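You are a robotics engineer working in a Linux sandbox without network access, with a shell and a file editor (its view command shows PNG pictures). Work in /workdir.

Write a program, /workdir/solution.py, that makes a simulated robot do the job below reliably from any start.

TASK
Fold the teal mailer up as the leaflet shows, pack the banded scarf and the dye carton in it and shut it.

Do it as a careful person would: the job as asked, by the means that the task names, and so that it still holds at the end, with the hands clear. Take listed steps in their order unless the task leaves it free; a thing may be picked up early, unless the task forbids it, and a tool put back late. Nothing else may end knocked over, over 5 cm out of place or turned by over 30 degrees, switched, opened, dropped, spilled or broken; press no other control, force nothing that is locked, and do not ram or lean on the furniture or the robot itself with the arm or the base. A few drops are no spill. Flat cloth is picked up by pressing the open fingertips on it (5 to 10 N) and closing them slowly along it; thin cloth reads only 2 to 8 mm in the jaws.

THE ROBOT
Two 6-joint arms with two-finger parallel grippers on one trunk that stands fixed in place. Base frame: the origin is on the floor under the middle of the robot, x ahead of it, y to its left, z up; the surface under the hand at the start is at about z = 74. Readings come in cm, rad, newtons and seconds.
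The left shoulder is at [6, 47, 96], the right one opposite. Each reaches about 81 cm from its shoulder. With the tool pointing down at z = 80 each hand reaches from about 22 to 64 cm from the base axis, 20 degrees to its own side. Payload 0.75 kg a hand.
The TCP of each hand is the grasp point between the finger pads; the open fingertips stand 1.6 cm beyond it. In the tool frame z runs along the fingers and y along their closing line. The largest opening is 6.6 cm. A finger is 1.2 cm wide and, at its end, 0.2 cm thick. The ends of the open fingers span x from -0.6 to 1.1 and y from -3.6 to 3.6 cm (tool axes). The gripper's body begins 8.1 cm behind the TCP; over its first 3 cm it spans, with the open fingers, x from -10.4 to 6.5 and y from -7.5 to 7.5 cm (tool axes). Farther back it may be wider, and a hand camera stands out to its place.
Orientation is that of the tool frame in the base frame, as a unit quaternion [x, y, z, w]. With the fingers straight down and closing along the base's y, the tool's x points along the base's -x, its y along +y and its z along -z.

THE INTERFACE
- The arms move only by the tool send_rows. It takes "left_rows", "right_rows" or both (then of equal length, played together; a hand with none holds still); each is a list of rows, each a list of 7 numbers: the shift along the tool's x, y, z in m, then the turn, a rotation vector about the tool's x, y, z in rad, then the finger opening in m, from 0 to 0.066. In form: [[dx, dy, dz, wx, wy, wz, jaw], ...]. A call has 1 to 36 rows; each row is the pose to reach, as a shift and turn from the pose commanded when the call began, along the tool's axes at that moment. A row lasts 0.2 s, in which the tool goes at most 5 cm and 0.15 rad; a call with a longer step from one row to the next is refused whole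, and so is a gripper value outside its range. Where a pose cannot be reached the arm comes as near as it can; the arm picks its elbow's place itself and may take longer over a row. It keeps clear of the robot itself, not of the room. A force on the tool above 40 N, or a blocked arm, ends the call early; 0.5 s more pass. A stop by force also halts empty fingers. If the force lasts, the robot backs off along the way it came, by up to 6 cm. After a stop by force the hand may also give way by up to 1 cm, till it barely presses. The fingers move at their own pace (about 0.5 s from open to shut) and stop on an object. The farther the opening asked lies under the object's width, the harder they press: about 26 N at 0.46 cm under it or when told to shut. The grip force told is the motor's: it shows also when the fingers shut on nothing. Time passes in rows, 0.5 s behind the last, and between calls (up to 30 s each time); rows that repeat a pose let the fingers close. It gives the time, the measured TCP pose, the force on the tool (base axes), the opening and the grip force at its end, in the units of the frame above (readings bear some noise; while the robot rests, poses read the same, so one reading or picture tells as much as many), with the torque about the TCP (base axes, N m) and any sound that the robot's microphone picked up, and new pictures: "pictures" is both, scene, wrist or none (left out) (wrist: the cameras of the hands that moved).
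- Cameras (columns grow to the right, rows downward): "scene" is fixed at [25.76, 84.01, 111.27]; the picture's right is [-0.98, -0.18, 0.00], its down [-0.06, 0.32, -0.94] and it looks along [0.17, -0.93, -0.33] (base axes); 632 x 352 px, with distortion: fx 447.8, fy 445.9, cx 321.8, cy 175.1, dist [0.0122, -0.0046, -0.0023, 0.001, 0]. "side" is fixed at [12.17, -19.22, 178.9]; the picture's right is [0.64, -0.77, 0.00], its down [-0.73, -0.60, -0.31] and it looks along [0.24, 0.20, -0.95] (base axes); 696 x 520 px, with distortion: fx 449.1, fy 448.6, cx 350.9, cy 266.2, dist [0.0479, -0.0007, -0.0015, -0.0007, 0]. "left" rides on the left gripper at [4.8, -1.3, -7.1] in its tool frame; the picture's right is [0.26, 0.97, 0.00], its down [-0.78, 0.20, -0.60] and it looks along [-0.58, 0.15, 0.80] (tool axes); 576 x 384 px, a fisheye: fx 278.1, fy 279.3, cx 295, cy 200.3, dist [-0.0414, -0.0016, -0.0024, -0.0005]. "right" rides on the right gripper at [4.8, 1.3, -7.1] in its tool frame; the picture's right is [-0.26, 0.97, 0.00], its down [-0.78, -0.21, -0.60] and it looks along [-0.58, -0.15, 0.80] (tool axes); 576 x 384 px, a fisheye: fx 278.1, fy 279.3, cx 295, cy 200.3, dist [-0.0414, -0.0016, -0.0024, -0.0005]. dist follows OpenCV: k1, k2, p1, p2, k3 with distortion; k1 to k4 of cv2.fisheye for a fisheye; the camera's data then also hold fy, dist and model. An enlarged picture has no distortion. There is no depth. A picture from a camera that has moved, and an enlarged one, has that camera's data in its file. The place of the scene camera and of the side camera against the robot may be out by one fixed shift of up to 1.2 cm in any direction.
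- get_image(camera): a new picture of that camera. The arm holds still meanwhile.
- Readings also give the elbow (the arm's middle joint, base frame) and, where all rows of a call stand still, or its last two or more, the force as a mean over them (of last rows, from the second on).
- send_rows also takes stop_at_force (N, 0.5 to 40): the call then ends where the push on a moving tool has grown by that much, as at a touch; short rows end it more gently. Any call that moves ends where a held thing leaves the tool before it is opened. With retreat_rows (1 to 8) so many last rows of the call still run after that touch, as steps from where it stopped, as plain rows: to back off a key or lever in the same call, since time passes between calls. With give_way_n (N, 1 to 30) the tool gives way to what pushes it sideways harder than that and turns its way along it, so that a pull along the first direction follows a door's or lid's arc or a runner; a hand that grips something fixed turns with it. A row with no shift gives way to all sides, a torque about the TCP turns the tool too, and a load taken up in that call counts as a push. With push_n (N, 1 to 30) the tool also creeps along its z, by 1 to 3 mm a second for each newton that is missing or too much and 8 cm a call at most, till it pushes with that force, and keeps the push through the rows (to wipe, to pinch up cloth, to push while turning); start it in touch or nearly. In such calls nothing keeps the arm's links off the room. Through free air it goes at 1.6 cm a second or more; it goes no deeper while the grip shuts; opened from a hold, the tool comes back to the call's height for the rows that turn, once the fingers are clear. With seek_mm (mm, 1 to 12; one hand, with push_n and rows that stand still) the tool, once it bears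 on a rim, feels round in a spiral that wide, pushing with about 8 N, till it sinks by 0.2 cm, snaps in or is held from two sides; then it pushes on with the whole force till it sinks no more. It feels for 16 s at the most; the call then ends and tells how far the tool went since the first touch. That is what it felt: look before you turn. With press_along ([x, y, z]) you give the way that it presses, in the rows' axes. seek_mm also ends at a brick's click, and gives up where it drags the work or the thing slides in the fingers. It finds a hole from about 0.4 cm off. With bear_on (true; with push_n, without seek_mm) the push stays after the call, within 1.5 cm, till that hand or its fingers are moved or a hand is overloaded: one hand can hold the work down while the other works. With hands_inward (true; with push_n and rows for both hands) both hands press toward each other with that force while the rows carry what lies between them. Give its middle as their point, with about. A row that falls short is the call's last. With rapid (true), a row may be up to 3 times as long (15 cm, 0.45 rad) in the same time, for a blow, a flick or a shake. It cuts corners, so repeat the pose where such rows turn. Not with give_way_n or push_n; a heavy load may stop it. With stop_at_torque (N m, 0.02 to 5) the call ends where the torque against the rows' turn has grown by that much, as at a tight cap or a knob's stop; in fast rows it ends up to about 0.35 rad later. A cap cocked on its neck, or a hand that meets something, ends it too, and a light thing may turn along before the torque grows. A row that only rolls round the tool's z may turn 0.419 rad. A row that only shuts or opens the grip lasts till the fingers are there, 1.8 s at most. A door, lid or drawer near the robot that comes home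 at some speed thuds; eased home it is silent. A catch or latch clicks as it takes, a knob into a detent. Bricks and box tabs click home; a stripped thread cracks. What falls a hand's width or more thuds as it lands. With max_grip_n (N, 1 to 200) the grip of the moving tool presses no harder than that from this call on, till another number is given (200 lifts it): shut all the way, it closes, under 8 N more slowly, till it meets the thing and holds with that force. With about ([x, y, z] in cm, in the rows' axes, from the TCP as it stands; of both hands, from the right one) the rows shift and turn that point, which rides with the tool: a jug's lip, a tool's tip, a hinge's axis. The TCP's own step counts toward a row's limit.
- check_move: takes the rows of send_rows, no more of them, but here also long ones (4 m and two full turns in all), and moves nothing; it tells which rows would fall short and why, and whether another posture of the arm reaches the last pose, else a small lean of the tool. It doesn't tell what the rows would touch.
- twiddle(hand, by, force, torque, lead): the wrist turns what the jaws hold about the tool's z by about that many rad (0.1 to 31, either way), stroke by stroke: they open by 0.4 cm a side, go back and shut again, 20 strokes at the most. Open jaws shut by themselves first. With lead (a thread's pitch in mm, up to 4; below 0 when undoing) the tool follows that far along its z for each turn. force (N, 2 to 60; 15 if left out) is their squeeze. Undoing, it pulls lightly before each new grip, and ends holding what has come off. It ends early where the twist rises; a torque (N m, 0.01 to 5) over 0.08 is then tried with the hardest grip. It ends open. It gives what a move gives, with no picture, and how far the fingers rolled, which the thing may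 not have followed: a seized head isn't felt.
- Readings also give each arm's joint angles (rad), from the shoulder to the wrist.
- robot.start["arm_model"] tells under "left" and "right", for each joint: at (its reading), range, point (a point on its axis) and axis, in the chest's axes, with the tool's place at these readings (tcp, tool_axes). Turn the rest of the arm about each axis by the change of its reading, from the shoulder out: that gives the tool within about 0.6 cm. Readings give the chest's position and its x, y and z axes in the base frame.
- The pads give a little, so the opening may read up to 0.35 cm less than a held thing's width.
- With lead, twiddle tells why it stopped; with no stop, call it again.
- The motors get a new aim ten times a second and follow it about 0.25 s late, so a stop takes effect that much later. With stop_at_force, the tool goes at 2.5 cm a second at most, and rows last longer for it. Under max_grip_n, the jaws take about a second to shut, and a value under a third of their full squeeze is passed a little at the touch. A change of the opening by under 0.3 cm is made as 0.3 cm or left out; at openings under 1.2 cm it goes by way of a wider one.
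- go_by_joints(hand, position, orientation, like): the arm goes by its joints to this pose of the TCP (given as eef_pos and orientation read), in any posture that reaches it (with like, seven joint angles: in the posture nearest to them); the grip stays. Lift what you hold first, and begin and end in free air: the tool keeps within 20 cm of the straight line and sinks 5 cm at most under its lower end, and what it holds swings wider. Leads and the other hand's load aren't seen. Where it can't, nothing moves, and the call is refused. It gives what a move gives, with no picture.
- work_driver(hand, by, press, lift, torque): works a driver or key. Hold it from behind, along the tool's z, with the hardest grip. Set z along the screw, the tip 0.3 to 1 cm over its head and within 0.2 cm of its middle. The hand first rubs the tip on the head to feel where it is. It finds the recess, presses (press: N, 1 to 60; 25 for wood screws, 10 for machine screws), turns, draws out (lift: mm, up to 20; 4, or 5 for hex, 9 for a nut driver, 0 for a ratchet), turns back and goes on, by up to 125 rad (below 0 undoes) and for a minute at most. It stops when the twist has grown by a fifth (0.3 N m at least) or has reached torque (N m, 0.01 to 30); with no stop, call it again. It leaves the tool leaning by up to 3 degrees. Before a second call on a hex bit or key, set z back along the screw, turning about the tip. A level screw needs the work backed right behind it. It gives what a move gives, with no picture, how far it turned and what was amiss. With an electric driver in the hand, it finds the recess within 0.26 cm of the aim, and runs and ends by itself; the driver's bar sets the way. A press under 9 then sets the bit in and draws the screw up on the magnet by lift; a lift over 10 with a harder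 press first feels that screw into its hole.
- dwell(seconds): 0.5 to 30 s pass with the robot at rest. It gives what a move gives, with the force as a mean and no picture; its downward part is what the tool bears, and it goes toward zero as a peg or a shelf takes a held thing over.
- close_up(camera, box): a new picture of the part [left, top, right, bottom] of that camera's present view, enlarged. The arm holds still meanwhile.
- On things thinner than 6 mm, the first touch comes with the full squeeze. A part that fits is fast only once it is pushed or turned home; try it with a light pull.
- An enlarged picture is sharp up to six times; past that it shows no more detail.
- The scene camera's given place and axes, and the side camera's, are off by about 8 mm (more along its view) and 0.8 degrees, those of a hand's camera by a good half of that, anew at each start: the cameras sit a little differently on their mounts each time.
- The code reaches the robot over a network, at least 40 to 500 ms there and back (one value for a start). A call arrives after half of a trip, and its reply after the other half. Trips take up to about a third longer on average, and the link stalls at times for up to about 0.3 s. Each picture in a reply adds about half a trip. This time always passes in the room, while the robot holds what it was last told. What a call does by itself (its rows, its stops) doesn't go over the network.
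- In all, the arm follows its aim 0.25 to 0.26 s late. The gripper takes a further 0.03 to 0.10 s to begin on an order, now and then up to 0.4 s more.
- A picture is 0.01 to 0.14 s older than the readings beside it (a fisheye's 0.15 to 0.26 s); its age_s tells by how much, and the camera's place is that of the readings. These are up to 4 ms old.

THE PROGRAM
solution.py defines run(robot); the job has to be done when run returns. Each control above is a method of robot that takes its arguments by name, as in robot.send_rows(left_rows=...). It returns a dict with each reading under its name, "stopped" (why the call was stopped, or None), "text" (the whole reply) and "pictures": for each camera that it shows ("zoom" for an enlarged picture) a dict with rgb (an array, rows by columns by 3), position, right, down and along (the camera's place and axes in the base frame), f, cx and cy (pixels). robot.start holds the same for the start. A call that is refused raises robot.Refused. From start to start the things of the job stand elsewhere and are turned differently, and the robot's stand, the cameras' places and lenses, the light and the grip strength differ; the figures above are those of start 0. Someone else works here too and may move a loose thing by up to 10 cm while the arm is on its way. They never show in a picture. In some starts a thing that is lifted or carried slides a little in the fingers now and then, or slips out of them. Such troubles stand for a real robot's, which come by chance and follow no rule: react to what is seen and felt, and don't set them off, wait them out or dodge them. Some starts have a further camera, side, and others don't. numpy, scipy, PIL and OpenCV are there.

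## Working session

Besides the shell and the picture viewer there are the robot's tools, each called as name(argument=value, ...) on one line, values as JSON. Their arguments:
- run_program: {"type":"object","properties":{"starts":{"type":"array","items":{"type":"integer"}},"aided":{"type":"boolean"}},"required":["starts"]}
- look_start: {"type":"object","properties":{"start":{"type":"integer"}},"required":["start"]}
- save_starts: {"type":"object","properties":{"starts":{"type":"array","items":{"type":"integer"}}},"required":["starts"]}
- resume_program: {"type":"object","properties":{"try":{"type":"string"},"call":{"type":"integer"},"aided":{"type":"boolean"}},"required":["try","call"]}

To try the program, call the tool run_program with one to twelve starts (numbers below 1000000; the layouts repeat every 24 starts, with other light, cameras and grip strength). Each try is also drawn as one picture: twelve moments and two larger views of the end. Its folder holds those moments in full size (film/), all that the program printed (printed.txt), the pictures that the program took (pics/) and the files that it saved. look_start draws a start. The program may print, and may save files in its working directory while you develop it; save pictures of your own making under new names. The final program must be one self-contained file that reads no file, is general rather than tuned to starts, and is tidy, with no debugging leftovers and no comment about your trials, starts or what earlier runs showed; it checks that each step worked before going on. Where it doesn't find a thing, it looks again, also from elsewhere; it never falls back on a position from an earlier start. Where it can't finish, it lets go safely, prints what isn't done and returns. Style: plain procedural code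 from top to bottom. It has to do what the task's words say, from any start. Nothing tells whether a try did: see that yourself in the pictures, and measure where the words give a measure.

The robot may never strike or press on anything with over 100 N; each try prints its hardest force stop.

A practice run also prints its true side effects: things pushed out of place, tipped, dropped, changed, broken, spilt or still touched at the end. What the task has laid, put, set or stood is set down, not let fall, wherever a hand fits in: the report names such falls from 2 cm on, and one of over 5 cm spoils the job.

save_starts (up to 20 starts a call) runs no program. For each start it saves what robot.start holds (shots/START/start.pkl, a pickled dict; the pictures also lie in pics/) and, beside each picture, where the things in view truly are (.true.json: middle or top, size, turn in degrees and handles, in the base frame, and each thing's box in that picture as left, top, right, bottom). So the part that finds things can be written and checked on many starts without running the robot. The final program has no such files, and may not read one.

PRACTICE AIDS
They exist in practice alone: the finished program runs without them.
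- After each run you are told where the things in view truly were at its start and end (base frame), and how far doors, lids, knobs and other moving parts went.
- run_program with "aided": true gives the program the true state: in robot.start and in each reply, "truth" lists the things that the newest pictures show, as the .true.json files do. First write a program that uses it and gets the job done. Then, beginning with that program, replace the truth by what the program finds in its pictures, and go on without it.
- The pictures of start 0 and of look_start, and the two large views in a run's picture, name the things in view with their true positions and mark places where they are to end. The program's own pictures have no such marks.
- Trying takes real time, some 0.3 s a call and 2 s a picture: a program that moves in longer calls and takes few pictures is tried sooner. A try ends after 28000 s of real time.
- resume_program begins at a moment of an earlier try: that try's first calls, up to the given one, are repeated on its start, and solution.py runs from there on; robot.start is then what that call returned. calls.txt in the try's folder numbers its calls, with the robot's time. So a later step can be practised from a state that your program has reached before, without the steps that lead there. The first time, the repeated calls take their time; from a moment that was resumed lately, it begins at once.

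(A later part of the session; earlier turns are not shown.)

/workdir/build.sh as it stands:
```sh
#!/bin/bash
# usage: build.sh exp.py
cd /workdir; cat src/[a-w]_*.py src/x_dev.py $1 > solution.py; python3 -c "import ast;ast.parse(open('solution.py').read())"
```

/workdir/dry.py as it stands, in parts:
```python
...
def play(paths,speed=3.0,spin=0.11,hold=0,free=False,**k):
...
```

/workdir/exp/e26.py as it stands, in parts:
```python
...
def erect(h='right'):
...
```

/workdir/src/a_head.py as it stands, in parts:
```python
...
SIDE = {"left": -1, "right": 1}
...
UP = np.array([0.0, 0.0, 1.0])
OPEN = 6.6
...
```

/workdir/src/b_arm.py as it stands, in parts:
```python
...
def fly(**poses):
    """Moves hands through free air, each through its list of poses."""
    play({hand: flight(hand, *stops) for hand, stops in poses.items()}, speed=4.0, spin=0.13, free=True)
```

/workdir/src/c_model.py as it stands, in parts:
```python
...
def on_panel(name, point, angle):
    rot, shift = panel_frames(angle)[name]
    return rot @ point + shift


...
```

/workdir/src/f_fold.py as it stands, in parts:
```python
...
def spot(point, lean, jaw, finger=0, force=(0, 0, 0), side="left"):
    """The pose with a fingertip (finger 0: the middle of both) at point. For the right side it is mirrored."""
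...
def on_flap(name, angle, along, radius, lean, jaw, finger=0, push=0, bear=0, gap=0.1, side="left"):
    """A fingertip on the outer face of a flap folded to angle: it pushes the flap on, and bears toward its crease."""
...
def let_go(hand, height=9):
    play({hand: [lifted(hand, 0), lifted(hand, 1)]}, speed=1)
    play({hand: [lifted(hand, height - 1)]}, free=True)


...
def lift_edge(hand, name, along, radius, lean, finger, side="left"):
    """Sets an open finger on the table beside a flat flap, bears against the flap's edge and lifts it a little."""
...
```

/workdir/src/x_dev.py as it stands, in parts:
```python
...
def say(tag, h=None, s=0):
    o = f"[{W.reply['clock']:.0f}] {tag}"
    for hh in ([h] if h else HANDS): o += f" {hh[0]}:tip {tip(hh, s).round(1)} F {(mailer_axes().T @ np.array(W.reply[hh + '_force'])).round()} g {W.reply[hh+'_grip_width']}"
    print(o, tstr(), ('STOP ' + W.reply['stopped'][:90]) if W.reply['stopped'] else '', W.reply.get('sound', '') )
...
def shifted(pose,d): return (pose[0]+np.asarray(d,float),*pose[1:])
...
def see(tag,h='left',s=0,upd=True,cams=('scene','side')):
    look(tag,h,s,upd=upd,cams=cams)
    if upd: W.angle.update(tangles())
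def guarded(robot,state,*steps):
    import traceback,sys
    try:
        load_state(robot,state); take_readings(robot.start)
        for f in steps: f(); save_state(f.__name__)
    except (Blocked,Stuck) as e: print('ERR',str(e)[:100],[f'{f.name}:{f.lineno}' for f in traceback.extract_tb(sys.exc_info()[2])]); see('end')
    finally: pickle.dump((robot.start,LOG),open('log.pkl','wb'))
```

```bash
cd /workdir; cat > exp/e32.py <<'E'
def curl(a1,a2,a3): return {'left outer':a1,'left top':a2,'left inner':a3}
def L(t): return np.degrees(np.arctan2(6,t)),np.hypot(6,t),-90
Y=-0.8
def pinch(h='right',o='left'):
    let_go('left',12); fly(right=[spot((-22,0,12),(0,5,-90),6.0,-1,side='right')])
    K=(180,20,0); P=lambda x,y,z,j,f=0: spot((x,y,z),K,j,0,(0,0,-f),side=h)
    fly(**{o:[P(7,-6,13,3.5),P(5,-6,7.5,3.5)]})
    play({o:[P(3.8,-5.9,3,3.5)]},speed=1,free=True)
    play({o:[P(3.8,-5.6,3,0)]},speed=0.1,hold=3); play({o:[P(3.8,-5.6,3,0,5)]},speed=0.5); see('pinch',o)
def raise_(h='right'):
    n='left inner'; S=SIDE[h]
    lift_edge(h,n,Y,6.0,(0,5,-90),-1,side=h)
    def at_end(a,depth,lean,bear=0,out=0,jaw=6.0,s=-1):
        p,R,j,f=on_flap(n,curl(*a),Y,6.0+out,lean,jaw,s,bear=bear,gap=0,side=h)
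        return p-depth*UP,R,j,f
    play({h:[at_end((0,a,b),0,(0,t,-90),f) for a,b,t,f in ((12,14,8,5),(13,32,14,4),(13,47,18,4))]},speed=0.5)
    K=(0,20,-90)
    play({h:[at_end((0,13,44),0,K,0,0.5),at_end((0,10,35),0,K,0,1.6),spot((-23.3,Y,3),K,6.0,-1,side=h)]},speed=1)
    play({h:[spot((-23.3,Y,3),K,0,-1,side=h)]},hold=2)
    play({h:[spot((-22.8,Y,0.6),K,0,1,side=h)]},speed=0.7,free=True); see('rest',h,-S,upd=False)
    play({h:[spot((-22.1,Y,0.6),K,0,1,side=h)]+[at_end(a,d,K,jaw=0,s=1) for a,d in (((2,8,30),2.3),((20,8,33),2.0),((45,8,33),1.7))]},speed=0.6); see('45',h,-S,upd=False)
    play({h:[on_flap(n,curl(a,7,30),Y,4.4,K,j,1,side=h) for a,j in ((62,3),(82,5.5))]},speed=1); see('82',h,-S,upd=False)
    play({h:[on_flap(n,curl(60,3,25),Y,4.4,K,5.5,1,side=h),at_end((45,0,19),1.5,K,0,0,5.5,1),at_end((33,0,19),1.0,K,0,0,5.5,1),at_end((34,0,19),4.0,K,0,0,5.5,1)]},speed=1.2,free=True); see('rest',h,-S,upd=False)
def roll(h='right'):
    n='left inner'; S=SIDE[h]; K=L(18)
    p=on_flap(n,curl(45,3,24),Y,6.0,K,5.5,1,gap=0,side=h)
    play({h:[shifted(p,-4.4*UP)]+[on_flap(n,curl(*a),Y,r,K,5.5,1,side=h) for a,r in (((62,5,25),1.3),((78,5,25),1.4),((90,5,25),1.5))]},speed=0.7); see('90',h,-S,upd=False)
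    play({h:[on_flap(n,curl(*a),Y,r,K,5.5,1,1,-1,side=h) for a,r in (((91,13,45),1.7),((91,45,45),2.3))]},speed=0.4); see('180',h,-S,upd=False)
    def astride(a,r1,r2,gap=0.1):
        A=on_panel('left outer',np.array([-9.33-r1,Y,-gap]),curl(*a)); B=on_panel(n,np.array([-16.3-r2,Y,-0.1]),curl(*a)); d=B-A
        return spot(B,L(np.degrees(np.arctan2(d[2],d[0]))),min(np.linalg.norm(d)-0.2,OPEN),1,side=h)
    play({h:[astride((90,75,45),4.2,3.2,0.2)]},speed=0.5); see('210',h,-S,upd=False)
    play({h:[astride((90,95,60),2.6,3.8)]},speed=0.5); see('245',h,-S,upd=False)
def latch(h='right'):
    play({h:[spot((-9,Y,2.4),L(0),j,side=h) for j in (1.6,0.8)]},speed=0.3,hold=3); say('shut',h,1); see('shut',h,1,upd=False)
    play({h:[spot((-9,Y,2.4),L(0),0.3,side=h)]},hold=5); say('sq',h,1); see('squeeze',h,1,upd=False)
    play({h:[spot((-9,Y,2.4),L(0),2.5,side=h)]},hold=3); see('open',h,1,upd=False)
def run(robot): guarded(robot,'/workdir/runs/046_start7/erect.state',pinch,raise_,roll,latch)
E
./build.sh exp/e32.py; python3 dry.py
```

```text
bite 3
guarded:644 raise_:665 :: r q6 -167.0
guarded:644 raise_:666 :: r q6 -169.5
guarded:644 raise_:667 :: r q6 -168.9
guarded:644 roll:679 :: r HAND 2.8
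guarded:644 latch:681 :: r HAND 2.5
guarded:644 latch:682 :: r HAND 2.5
guarded:644 latch:683 :: r HAND 2.5
time 63
```

```bash
cd /workdir && ls && ls runs | tail -5 && cat build.sh && wc -l src/*.py exp/e32.py && cat exp/e32.py
```

```text
an1.py
an10.py
an11.py
an12.py
an2.py
an3.py
an4.py
an5.py
an6.py
an7.py
an8.py
an9.py
build.sh
cal20.pkl
chk.py
d1.py
d2.py
dry.py
exp
fing.py
geo0.py
kin.py
last.sh
lib0.py
map0.py
model.py
mos.py
outl.py
p1.py
p2.py
p3.py
p4.py
pics
plan.py
poses.pkl
rect0.py
runs
shots
solution.py
src
st0.py
start0
summ.py
truth0.pkl
048_start7
049_start7
050_start7
051_start7
052_start7
#!/bin/bash
# usage: build.sh exp.py
cd /workdir; cat src/[a-w]_*.py src/x_dev.py $1 > solution.py; python3 -c "import ast;ast.parse(open('solution.py').read())"
   75 src/a_head.py
  180 src/b_arm.py
   93 src/c_model.py
   98 src/d_cal.py
   73 src/f_fold.py
  127 src/x_dev.py
   38 exp/e32.py
  684 total
def curl(a1,a2,a3): return {'left outer':a1,'left top':a2,'left inner':a3}
def L(t): return np.degrees(np.arctan2(6,t)),np.hypot(6,t),-90
Y=-0.8
def pinch(h='right',o='left'):
    let_go('left',12); fly(right=[spot((-22,0,12),(0,5,-90),6.0,-1,side='right')])
    K=(180,20,0); P=lambda x,y,z,j,f=0: spot((x,y,z),K,j,0,(0,0,-f),side=h)
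    fly(**{o:[P(7,-6,13,3.5),P(5,-6,7.5,3.5)]})
    play({o:[P(3.8,-5.9,3,3.5)]},speed=1,free=True)
    play({o:[P(3.8,-5.6,3,0)]},speed=0.1,hold=3); play({o:[P(3.8,-5.6,3,0,5)]},speed=0.5); see('pinch',o)
def raise_(h='right'):
    n='left inner'; S=SIDE[h]
    lift_edge(h,n,Y,6.0,(0,5,-90),-1,side=h)
    def at_end(a,depth,lean,bear=0,out=0,jaw=6.0,s=-1):
        p,R,j,f=on_flap(n,curl(*a),Y,6.0+out,lean,jaw,s,bear=bear,gap=0,side=h)
        return p-depth*UP,R,j,f
    play({h:[at_end((0,a,b),0,(0,t,-90),f) for a,b,t,f in ((12,14,8,5),(13,32,14,4),(13,47,18,4))]},speed=0.5)
    K=(0,20,-90)
    play({h:[at_end((0,13,44),0,K,0,0.5),at_end((0,10,35),0,K,0,1.6),spot((-23.3,Y,3),K,6.0,-1,side=h)]},speed=1)
    play({h:[spot((-23.3,Y,3),K,0,-1,side=h)]},hold=2)
    play({h:[spot((-22.8,Y,0.6),K,0,1,side=h)]},speed=0.7,free=True); see('rest',h,-S,upd=False)
    play({h:[spot((-22.1,Y,0.6),K,0,1,side=h)]+[at_end(a,d,K,jaw=0,s=1) for a,d in (((2,8,30),2.3),((20,8,33),2.0),((45,8,33),1.7))]},speed=0.6); see('45',h,-S,upd=False)
    play({h:[on_flap(n,curl(a,7,30),Y,4.4,K,j,1,side=h) for a,j in ((62,3),(82,5.5))]},speed=1); see('82',h,-S,upd=False)
    play({h:[on_flap(n,curl(60,3,25),Y,4.4,K,5.5,1,side=h),at_end((45,0,19),1.5,K,0,0,5.5,1),at_end((33,0,19),1.0,K,0,0,5.5,1),at_end((34,0,19),4.0,K,0,0,5.5,1)]},speed=1.2,free=True); see('rest',h,-S,upd=False)
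def roll(h='right'):
    n='left inner'; S=SIDE[h]; K=L(18)
    p=on_flap(n,curl(45,3,24),Y,6.0,K,5.5,1,gap=0,side=h)
    play({h:[shifted(p,-4.4*UP)]+[on_flap(n,curl(*a),Y,r,K,5.5,1,side=h) for a,r in (((62,5,25),1.3),((78,5,25),1.4),((90,5,25),1.5))]},speed=0.7); see('90',h,-S,upd=False)
    play({h:[on_flap(n,curl(*a),Y,r,K,5.5,1,1,-1,side=h) for a,r in (((91,13,45),1.7),((91,45,45),2.3))]},speed=0.4); see('180',h,-S,upd=False)
    def astride(a,r1,r2,gap=0.1):
        A=on_panel('left outer',np.array([-9.33-r1,Y,-gap]),curl(*a)); B=on_panel(n,np.array([-16.3-r2,Y,-0.1]),curl(*a)); d=B-A
        return spot(B,L(np.degrees(np.arctan2(d[2],d[0]))),min(np.linalg.norm(d)-0.2,OPEN),1,side=h)
    play({h:[astride((90,75,45),4.2,3.2,0.2)]},speed=0.5); see('210',h,-S,upd=False)
    play({h:[astride((90,95,60),2.6,3.8)]},speed=0.5); see('245',h,-S,upd=False)
def latch(h='right'):
    play({h:[spot((-9,Y,2.4),L(0),j,side=h) for j in (1.6,0.8)]},speed=0.3,hold=3); say('shut',h,1); see('shut',h,1,upd=False)
    play({h:[spot((-9,Y,2.4),L(0),0.3,side=h)]},hold=5); say('sq',h,1); see('squeeze',h,1,upd=False)
    play({h:[spot((-9,Y,2.4),L(0),2.5,side=h)]},hold=3); see('open',h,1,upd=False)
def run(robot): guarded(robot,'/workdir/runs/046_start7/erect.state',pinch,raise_,roll,latch)
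```

```bash
cd /workdir && cat src/a_head.py src/b_arm.py
```

```text
"""Folds a roll-end tuck-top mailer, packs a scarf and a dye carton in it and shuts it. Lengths are in cm."""
import re
from types import SimpleNamespace

import cv2
import numpy as np
from scipy.ndimage import map_coordinates
from scipy.spatial.transform import Rotation

HANDS = ("left", "right")
SIDE = {"left": -1, "right": 1}
TABLE = 74.0
UP = np.array([0.0, 0.0, 1.0])
OPEN = 6.6

W = SimpleNamespace(robot=None, arm={}, pose=None, angle={}, reply=None)


# ---------------------------------------------------------------- geometry

def unit(v):
    v = np.asarray(v, float)
    return v / np.linalg.norm(v)


def turn(v):
    """Rotation matrix of a rotation vector."""
    a = np.sqrt(v[0] * v[0] + v[1] * v[1] + v[2] * v[2])
    if a < 1e-12:
        return np.eye(3)
    k = np.array([[0, -v[2], v[1]], [v[2], 0, -v[0]], [-v[1], v[0], 0]]) / a
    return np.eye(3) + np.sin(a) * k + (1 - np.cos(a)) * k @ k


def turn_of(matrix):
    return Rotation.from_matrix(matrix).as_rotvec()


def about(axis, degrees):
    return turn(unit(axis) * np.radians(degrees))


def project(cam, points):
    d = (np.asarray(points) - cam["position"]) @ cam["R"]
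    x, y, z = d[..., 0], d[..., 1], d[..., 2]
    k = cam.get("dist", np.zeros(5))
    if cam.get("model") == "fisheye":
        r = np.hypot(x, y) + 1e-9
        t = np.arctan2(r, z)
        t2 = np.minimum(t, 1.6) ** 2
        s = t * (1 + t2 * (k[0] + t2 * (k[1] + t2 * (k[2] + t2 * k[3])))) / r
        u, v = x * s, y * s
    else:
        z = np.maximum(z, 1e-3)
        x, y = x / z, y / z
        r2 = np.minimum(x * x + y * y, 2)
        s = 1 + r2 * (k[0] + r2 * (k[1] + r2 * k[4]))
        u = x * s + 2 * k[2] * x * y + k[3] * (r2 + 2 * x * x)
        v = y * s + k[2] * (r2 + 2 * y * y) + 2 * k[3] * x * y
    return np.stack([cam["cx"] + cam["f"] * u, cam["cy"] + cam.get("fy", cam["f"]) * v], -1)


def camera_of(picture):
    u, _, vt = np.linalg.svd(np.array([picture["right"], picture["down"], picture["along"]], float).T)
    return dict(picture, R=u @ vt, position=np.array(picture["position"], float))


def nudged(cam, d):
    return dict(cam, position=cam["position"] + d[:3], R=turn(d[3:]) @ cam["R"])


def sample(image, uv):
    return map_coordinates(image, [uv[..., 1], uv[..., 0]], order=1, mode="nearest")


# ---------------------------------------------------------------- the arms

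JOINTS = [0, 1, 3, 4, 5, 6]
STIFFNESS = np.array([120.0, 115.0, 170.0, 30.0, 60.0, 8.0])
LEAD = np.array([[-3, -45, -12, -1, -4, -4], [3, -5, 3, 5, 4, 4]]) / 1000


class Stuck(Exception):
    """The job cannot go on."""


class Blocked(Exception):
    """A move was cut short."""


def make_arm(start, hand):
    model = start["arm_model"][hand]
    chest = np.array(start["chest position"], float).round(1)
    axes = np.array(model["axis"])[JOINTS]
    return SimpleNamespace(
        q0=np.array(model["at"])[JOINTS], point=np.array(model["point"])[JOINTS] + chest,
        axis=axes / np.linalg.norm(axes, axis=1)[:, None], range=np.array(model["range"])[JOINTS],
        tcp=np.array(model["tcp"]) + chest, tool=Rotation.from_matrix(np.array(model["tool_axes"]).T).as_matrix(),
        q=np.array(start[hand + "_joint angles"])[JOINTS], offset=np.zeros(6), lead=LEAD.copy(), way=np.full(6, 0.5),
        force=np.zeros(3), lost=False, jaw=start[hand + "_grip_width"], mount=None, goal=None,
        command=(np.array(start[hand + "_eef_pos"]), Rotation.from_quat(start[hand + "_orientation"]).as_matrix()))


def forward(arm, q):
    """TCP position, tool axes, Jacobian and joint places at the joint angles q."""
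    rot, shift, axes, points = np.eye(3), np.zeros(3), [], []
    for i in range(6):
        axes.append(rot @ arm.axis[i])
        points.append(rot @ arm.point[i] + shift)
        step = turn(arm.axis[i] * (q[i] - arm.q0[i]))
        shift = shift + rot @ (arm.point[i] - step @ arm.point[i])
        rot = rot @ step
    p, axes, points = rot @ arm.tcp + shift, np.array(axes), np.array(points)
    return p, rot @ arm.tool, np.vstack([np.cross(axes, p - points).T, axes.T]), points


def inverse(arm, p, rot, q):
    q = np.array(q, float)
    for _ in range(60):
        p1, r1, jac, _ = forward(arm, q)
        miss = np.r_[p - p1, turn_of(rot @ r1.T) * 20]
        if np.linalg.norm(miss) < 2e-3:
            break
        jac[3:] *= 20
        d = np.linalg.solve(jac.T @ jac + 0.05 * np.eye(6), jac.T @ miss)
        q = np.clip(q + d * min(1, 0.3 / np.abs(d).max()), arm.range[:, 0] + 0.03, arm.range[:, 1] - 0.03)
    return q, np.linalg.norm(miss)


def tool_pose(hand):
    arm = W.arm[hand]
    return forward(arm, arm.q + arm.offset)[:2]


def take_readings(reply):
    W.reply = reply
    for hand, arm in W.arm.items():
        arm.q = np.array(reply[hand + "_joint angles"])[JOINTS]


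def densify(arm, path, speed, spin):
    """Rows of (position, axes, jaw, force) from the arm's last goal through the path's poses."""
    rows, (p0, r0), jaw0, f0 = [], arm.goal, arm.jaw, arm.force
    for p, rot, jaw, f in path:
        w = turn_of(rot @ r0.T)
        n = int(np.ceil(max(1, np.linalg.norm(p - p0) / speed, np.linalg.norm(w) / spin, np.linalg.norm(f - f0) / speed / 4)))
        rows += [(p0 + (p - p0) * t, turn(w * t) @ r0, jaw0 + (jaw - jaw0) * t, f0 + (f - f0) * t)
                 for t in np.arange(1, n + 1) / n]
        p0, r0, jaw0, f0 = p, rot, jaw, f
    return rows


def joint_loads(jac):
    """How hard the arm's weight bears on each joint, against a middling reach."""
    return np.array([1, (25 + abs(jac[2, 1])) / 75, (15 + abs(jac[2, 2])) / 45, 1, 1, 1])


def motor_aim(arm, q, way, force):
    """The pose to command so that the soft joints, which trail by sag and friction, stand at q and exert the force."""
    jac = forward(arm, q)[2]
    lead = (arm.lead[0] * (1 - way) + arm.lead[1] * way) * joint_loads(jac)
    return forward(arm, q - arm.offset + lead + jac[:3].T @ force / 100 / STIFFNESS)[:2]


def motor_rows(arm, rows):
    """For each row to send: the pose to command, the jaw, and the goal, force, joints and joint ways it stands for."""
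    last, way = inverse(arm, *arm.goal, arm.q + arm.offset)[0], arm.way
    out, (p0, r0) = [], arm.command
    for p, rot, jaw, force in rows:
        q, miss = inverse(arm, p, rot, last)
        if miss > 0.3:
            raise Stuck("a pose is out of the arm's reach")
        last, way = q, np.clip(way + (q - last) / 0.004, 0, 1)
        p1, r1 = motor_aim(arm, q, way, force)
        w = turn_of(r1 @ r0.T)
        n = int(np.ceil(max(1, np.linalg.norm(p1 - p0) / 4.9, np.linalg.norm(w) / 0.147)))
        out += [((p0 + (p1 - p0) * t, turn(w * t) @ r0), jaw, (p, rot), force, q, way) for t in np.arange(1, n + 1) / n]
        p0, r0 = p1, r1
    return out


def play(paths, speed=3.0, spin=0.11, hold=0, free=False, pictures=None, carrying=False, **options):
    """Moves the hands along paths of true poses. In free air the miss at the end refines the motor model."""
    plans = {hand: motor_rows(W.arm[hand], densify(W.arm[hand], path, speed, spin)) for hand, path in paths.items()}
    count, first = max(len(rows) for rows in plans.values()) + hold, 0
    while first < count:
        last = min(first + 36, count)
        call = dict(options, pictures=pictures) if pictures and last == count else dict(options)
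        for hand, rows in plans.items():
            arm = W.arm[hand]
            part = [rows[min(k, len(rows) - 1)] for k in range(first, last)]
            p0, r0 = arm.command
            call[hand + "_rows"] = [[*(r0.T @ (p - p0) / 100).tolist(), *turn_of(r0.T @ rot).tolist(), jaw / 100]
                                    for (p, rot), jaw, *_ in part]
            arm.command, arm.jaw, arm.goal, arm.force, _, arm.way = part[-1]
        take_readings(W.robot.send_rows(**call))
        stop = W.reply["stopped"]
        if stop and "left the tool" in stop and not carrying:
            last = first + max(1, int(re.search(r"row (\d+)", stop)[1]) - 1)
            for hand in plans:
                arm = W.arm[hand]
                arm.command = motor_aim(arm, arm.q + arm.offset, np.full(6, 0.5), np.zeros(3))
        elif stop:
            for hand, arm in W.arm.items():
                arm.goal, arm.force, arm.way, arm.lost = tool_pose(hand), np.zeros(3), np.full(6, 0.5), True
                arm.command = motor_aim(arm, arm.q + arm.offset, arm.way, arm.force)
            raise Blocked(stop)
        first = last
    for hand, rows in plans.items() if free else ():
        arm, q = W.arm[hand], rows[-1][4]
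        if arm.lost or np.linalg.norm(tool_pose(hand)[0] - arm.goal[0]) > 1.5:
            print("resync", hand, tool_pose(hand)[0] - arm.goal[0])
            arm.command, arm.lost = motor_aim(arm, arm.q + arm.offset, arm.way, arm.force), False
        else:
            miss = np.clip(q - arm.q - arm.offset, -0.015, 0.015) / joint_loads(forward(arm, q)[2])
            moved = np.abs(q - rows[max(0, len(rows) - 4)][4]) > 0.004
            arm.lead = np.clip(arm.lead + 0.4 * miss * moved * [arm.way == 0, arm.way == 1], LEAD - 0.02, LEAD + 0.02)
    return W.reply


def posture(arm, p, rot):
    """Joint angles for a pose, with the elbow up and the wrist bent downward."""
    for twist, roll in ((0, 0), (0, 2), (0, -2), (1.2, -2), (-1.2, 2), (1.2, 1), (-1.2, -1)):
        q, miss = inverse(arm, p, rot, [arm.q[0], 0.2, 1.6, twist, 1.0, roll])
        if miss < 0.05 and q[4] > 0.1:
            return q
    return None


def flight(hand, *poses):
    """A path through the poses on which the fingertips go straight and the wrist's joints turn evenly."""
    arm, path = W.arm[hand], []
    (p0, r0), jaw0 = arm.goal, arm.jaw
    q = q0 = inverse(arm, p0, r0, arm.q + arm.offset)[0]
    for p1, r1, jaw1, force in poses:
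        q1 = posture(arm, p1, r1)
        if q1 is None:
            raise Stuck("a pose is out of the arm's reach")
        steps = int(np.abs(q1 - q0)[3:].max() / 0.3) + 1
        for t in np.arange(1, steps) / steps:
            q = np.r_[q[:3], (q0 + (q1 - q0) * t)[3:]]
            for _ in range(8):
                p, rot, jac, _ = forward(arm, q)
                q[:3] += np.linalg.solve(jac[:3, :3].T @ jac[:3, :3] + 30 * np.eye(3), jac[:3, :3].T @ (p0 + (p1 - p0) * t - p))
            path.append((*forward(arm, q)[:2], jaw0 + (jaw1 - jaw0) * t, np.zeros(3)))
        path.append((p1, r1, jaw1, force))
        p0, q0, q, jaw0 = p1, q1, q1, jaw1
    return path


def fly(**poses):
    """Moves hands through free air, each through its list of poses."""
    play({hand: flight(hand, *stops) for hand, stops in poses.items()}, speed=4.0, spin=0.13, free=True)
```

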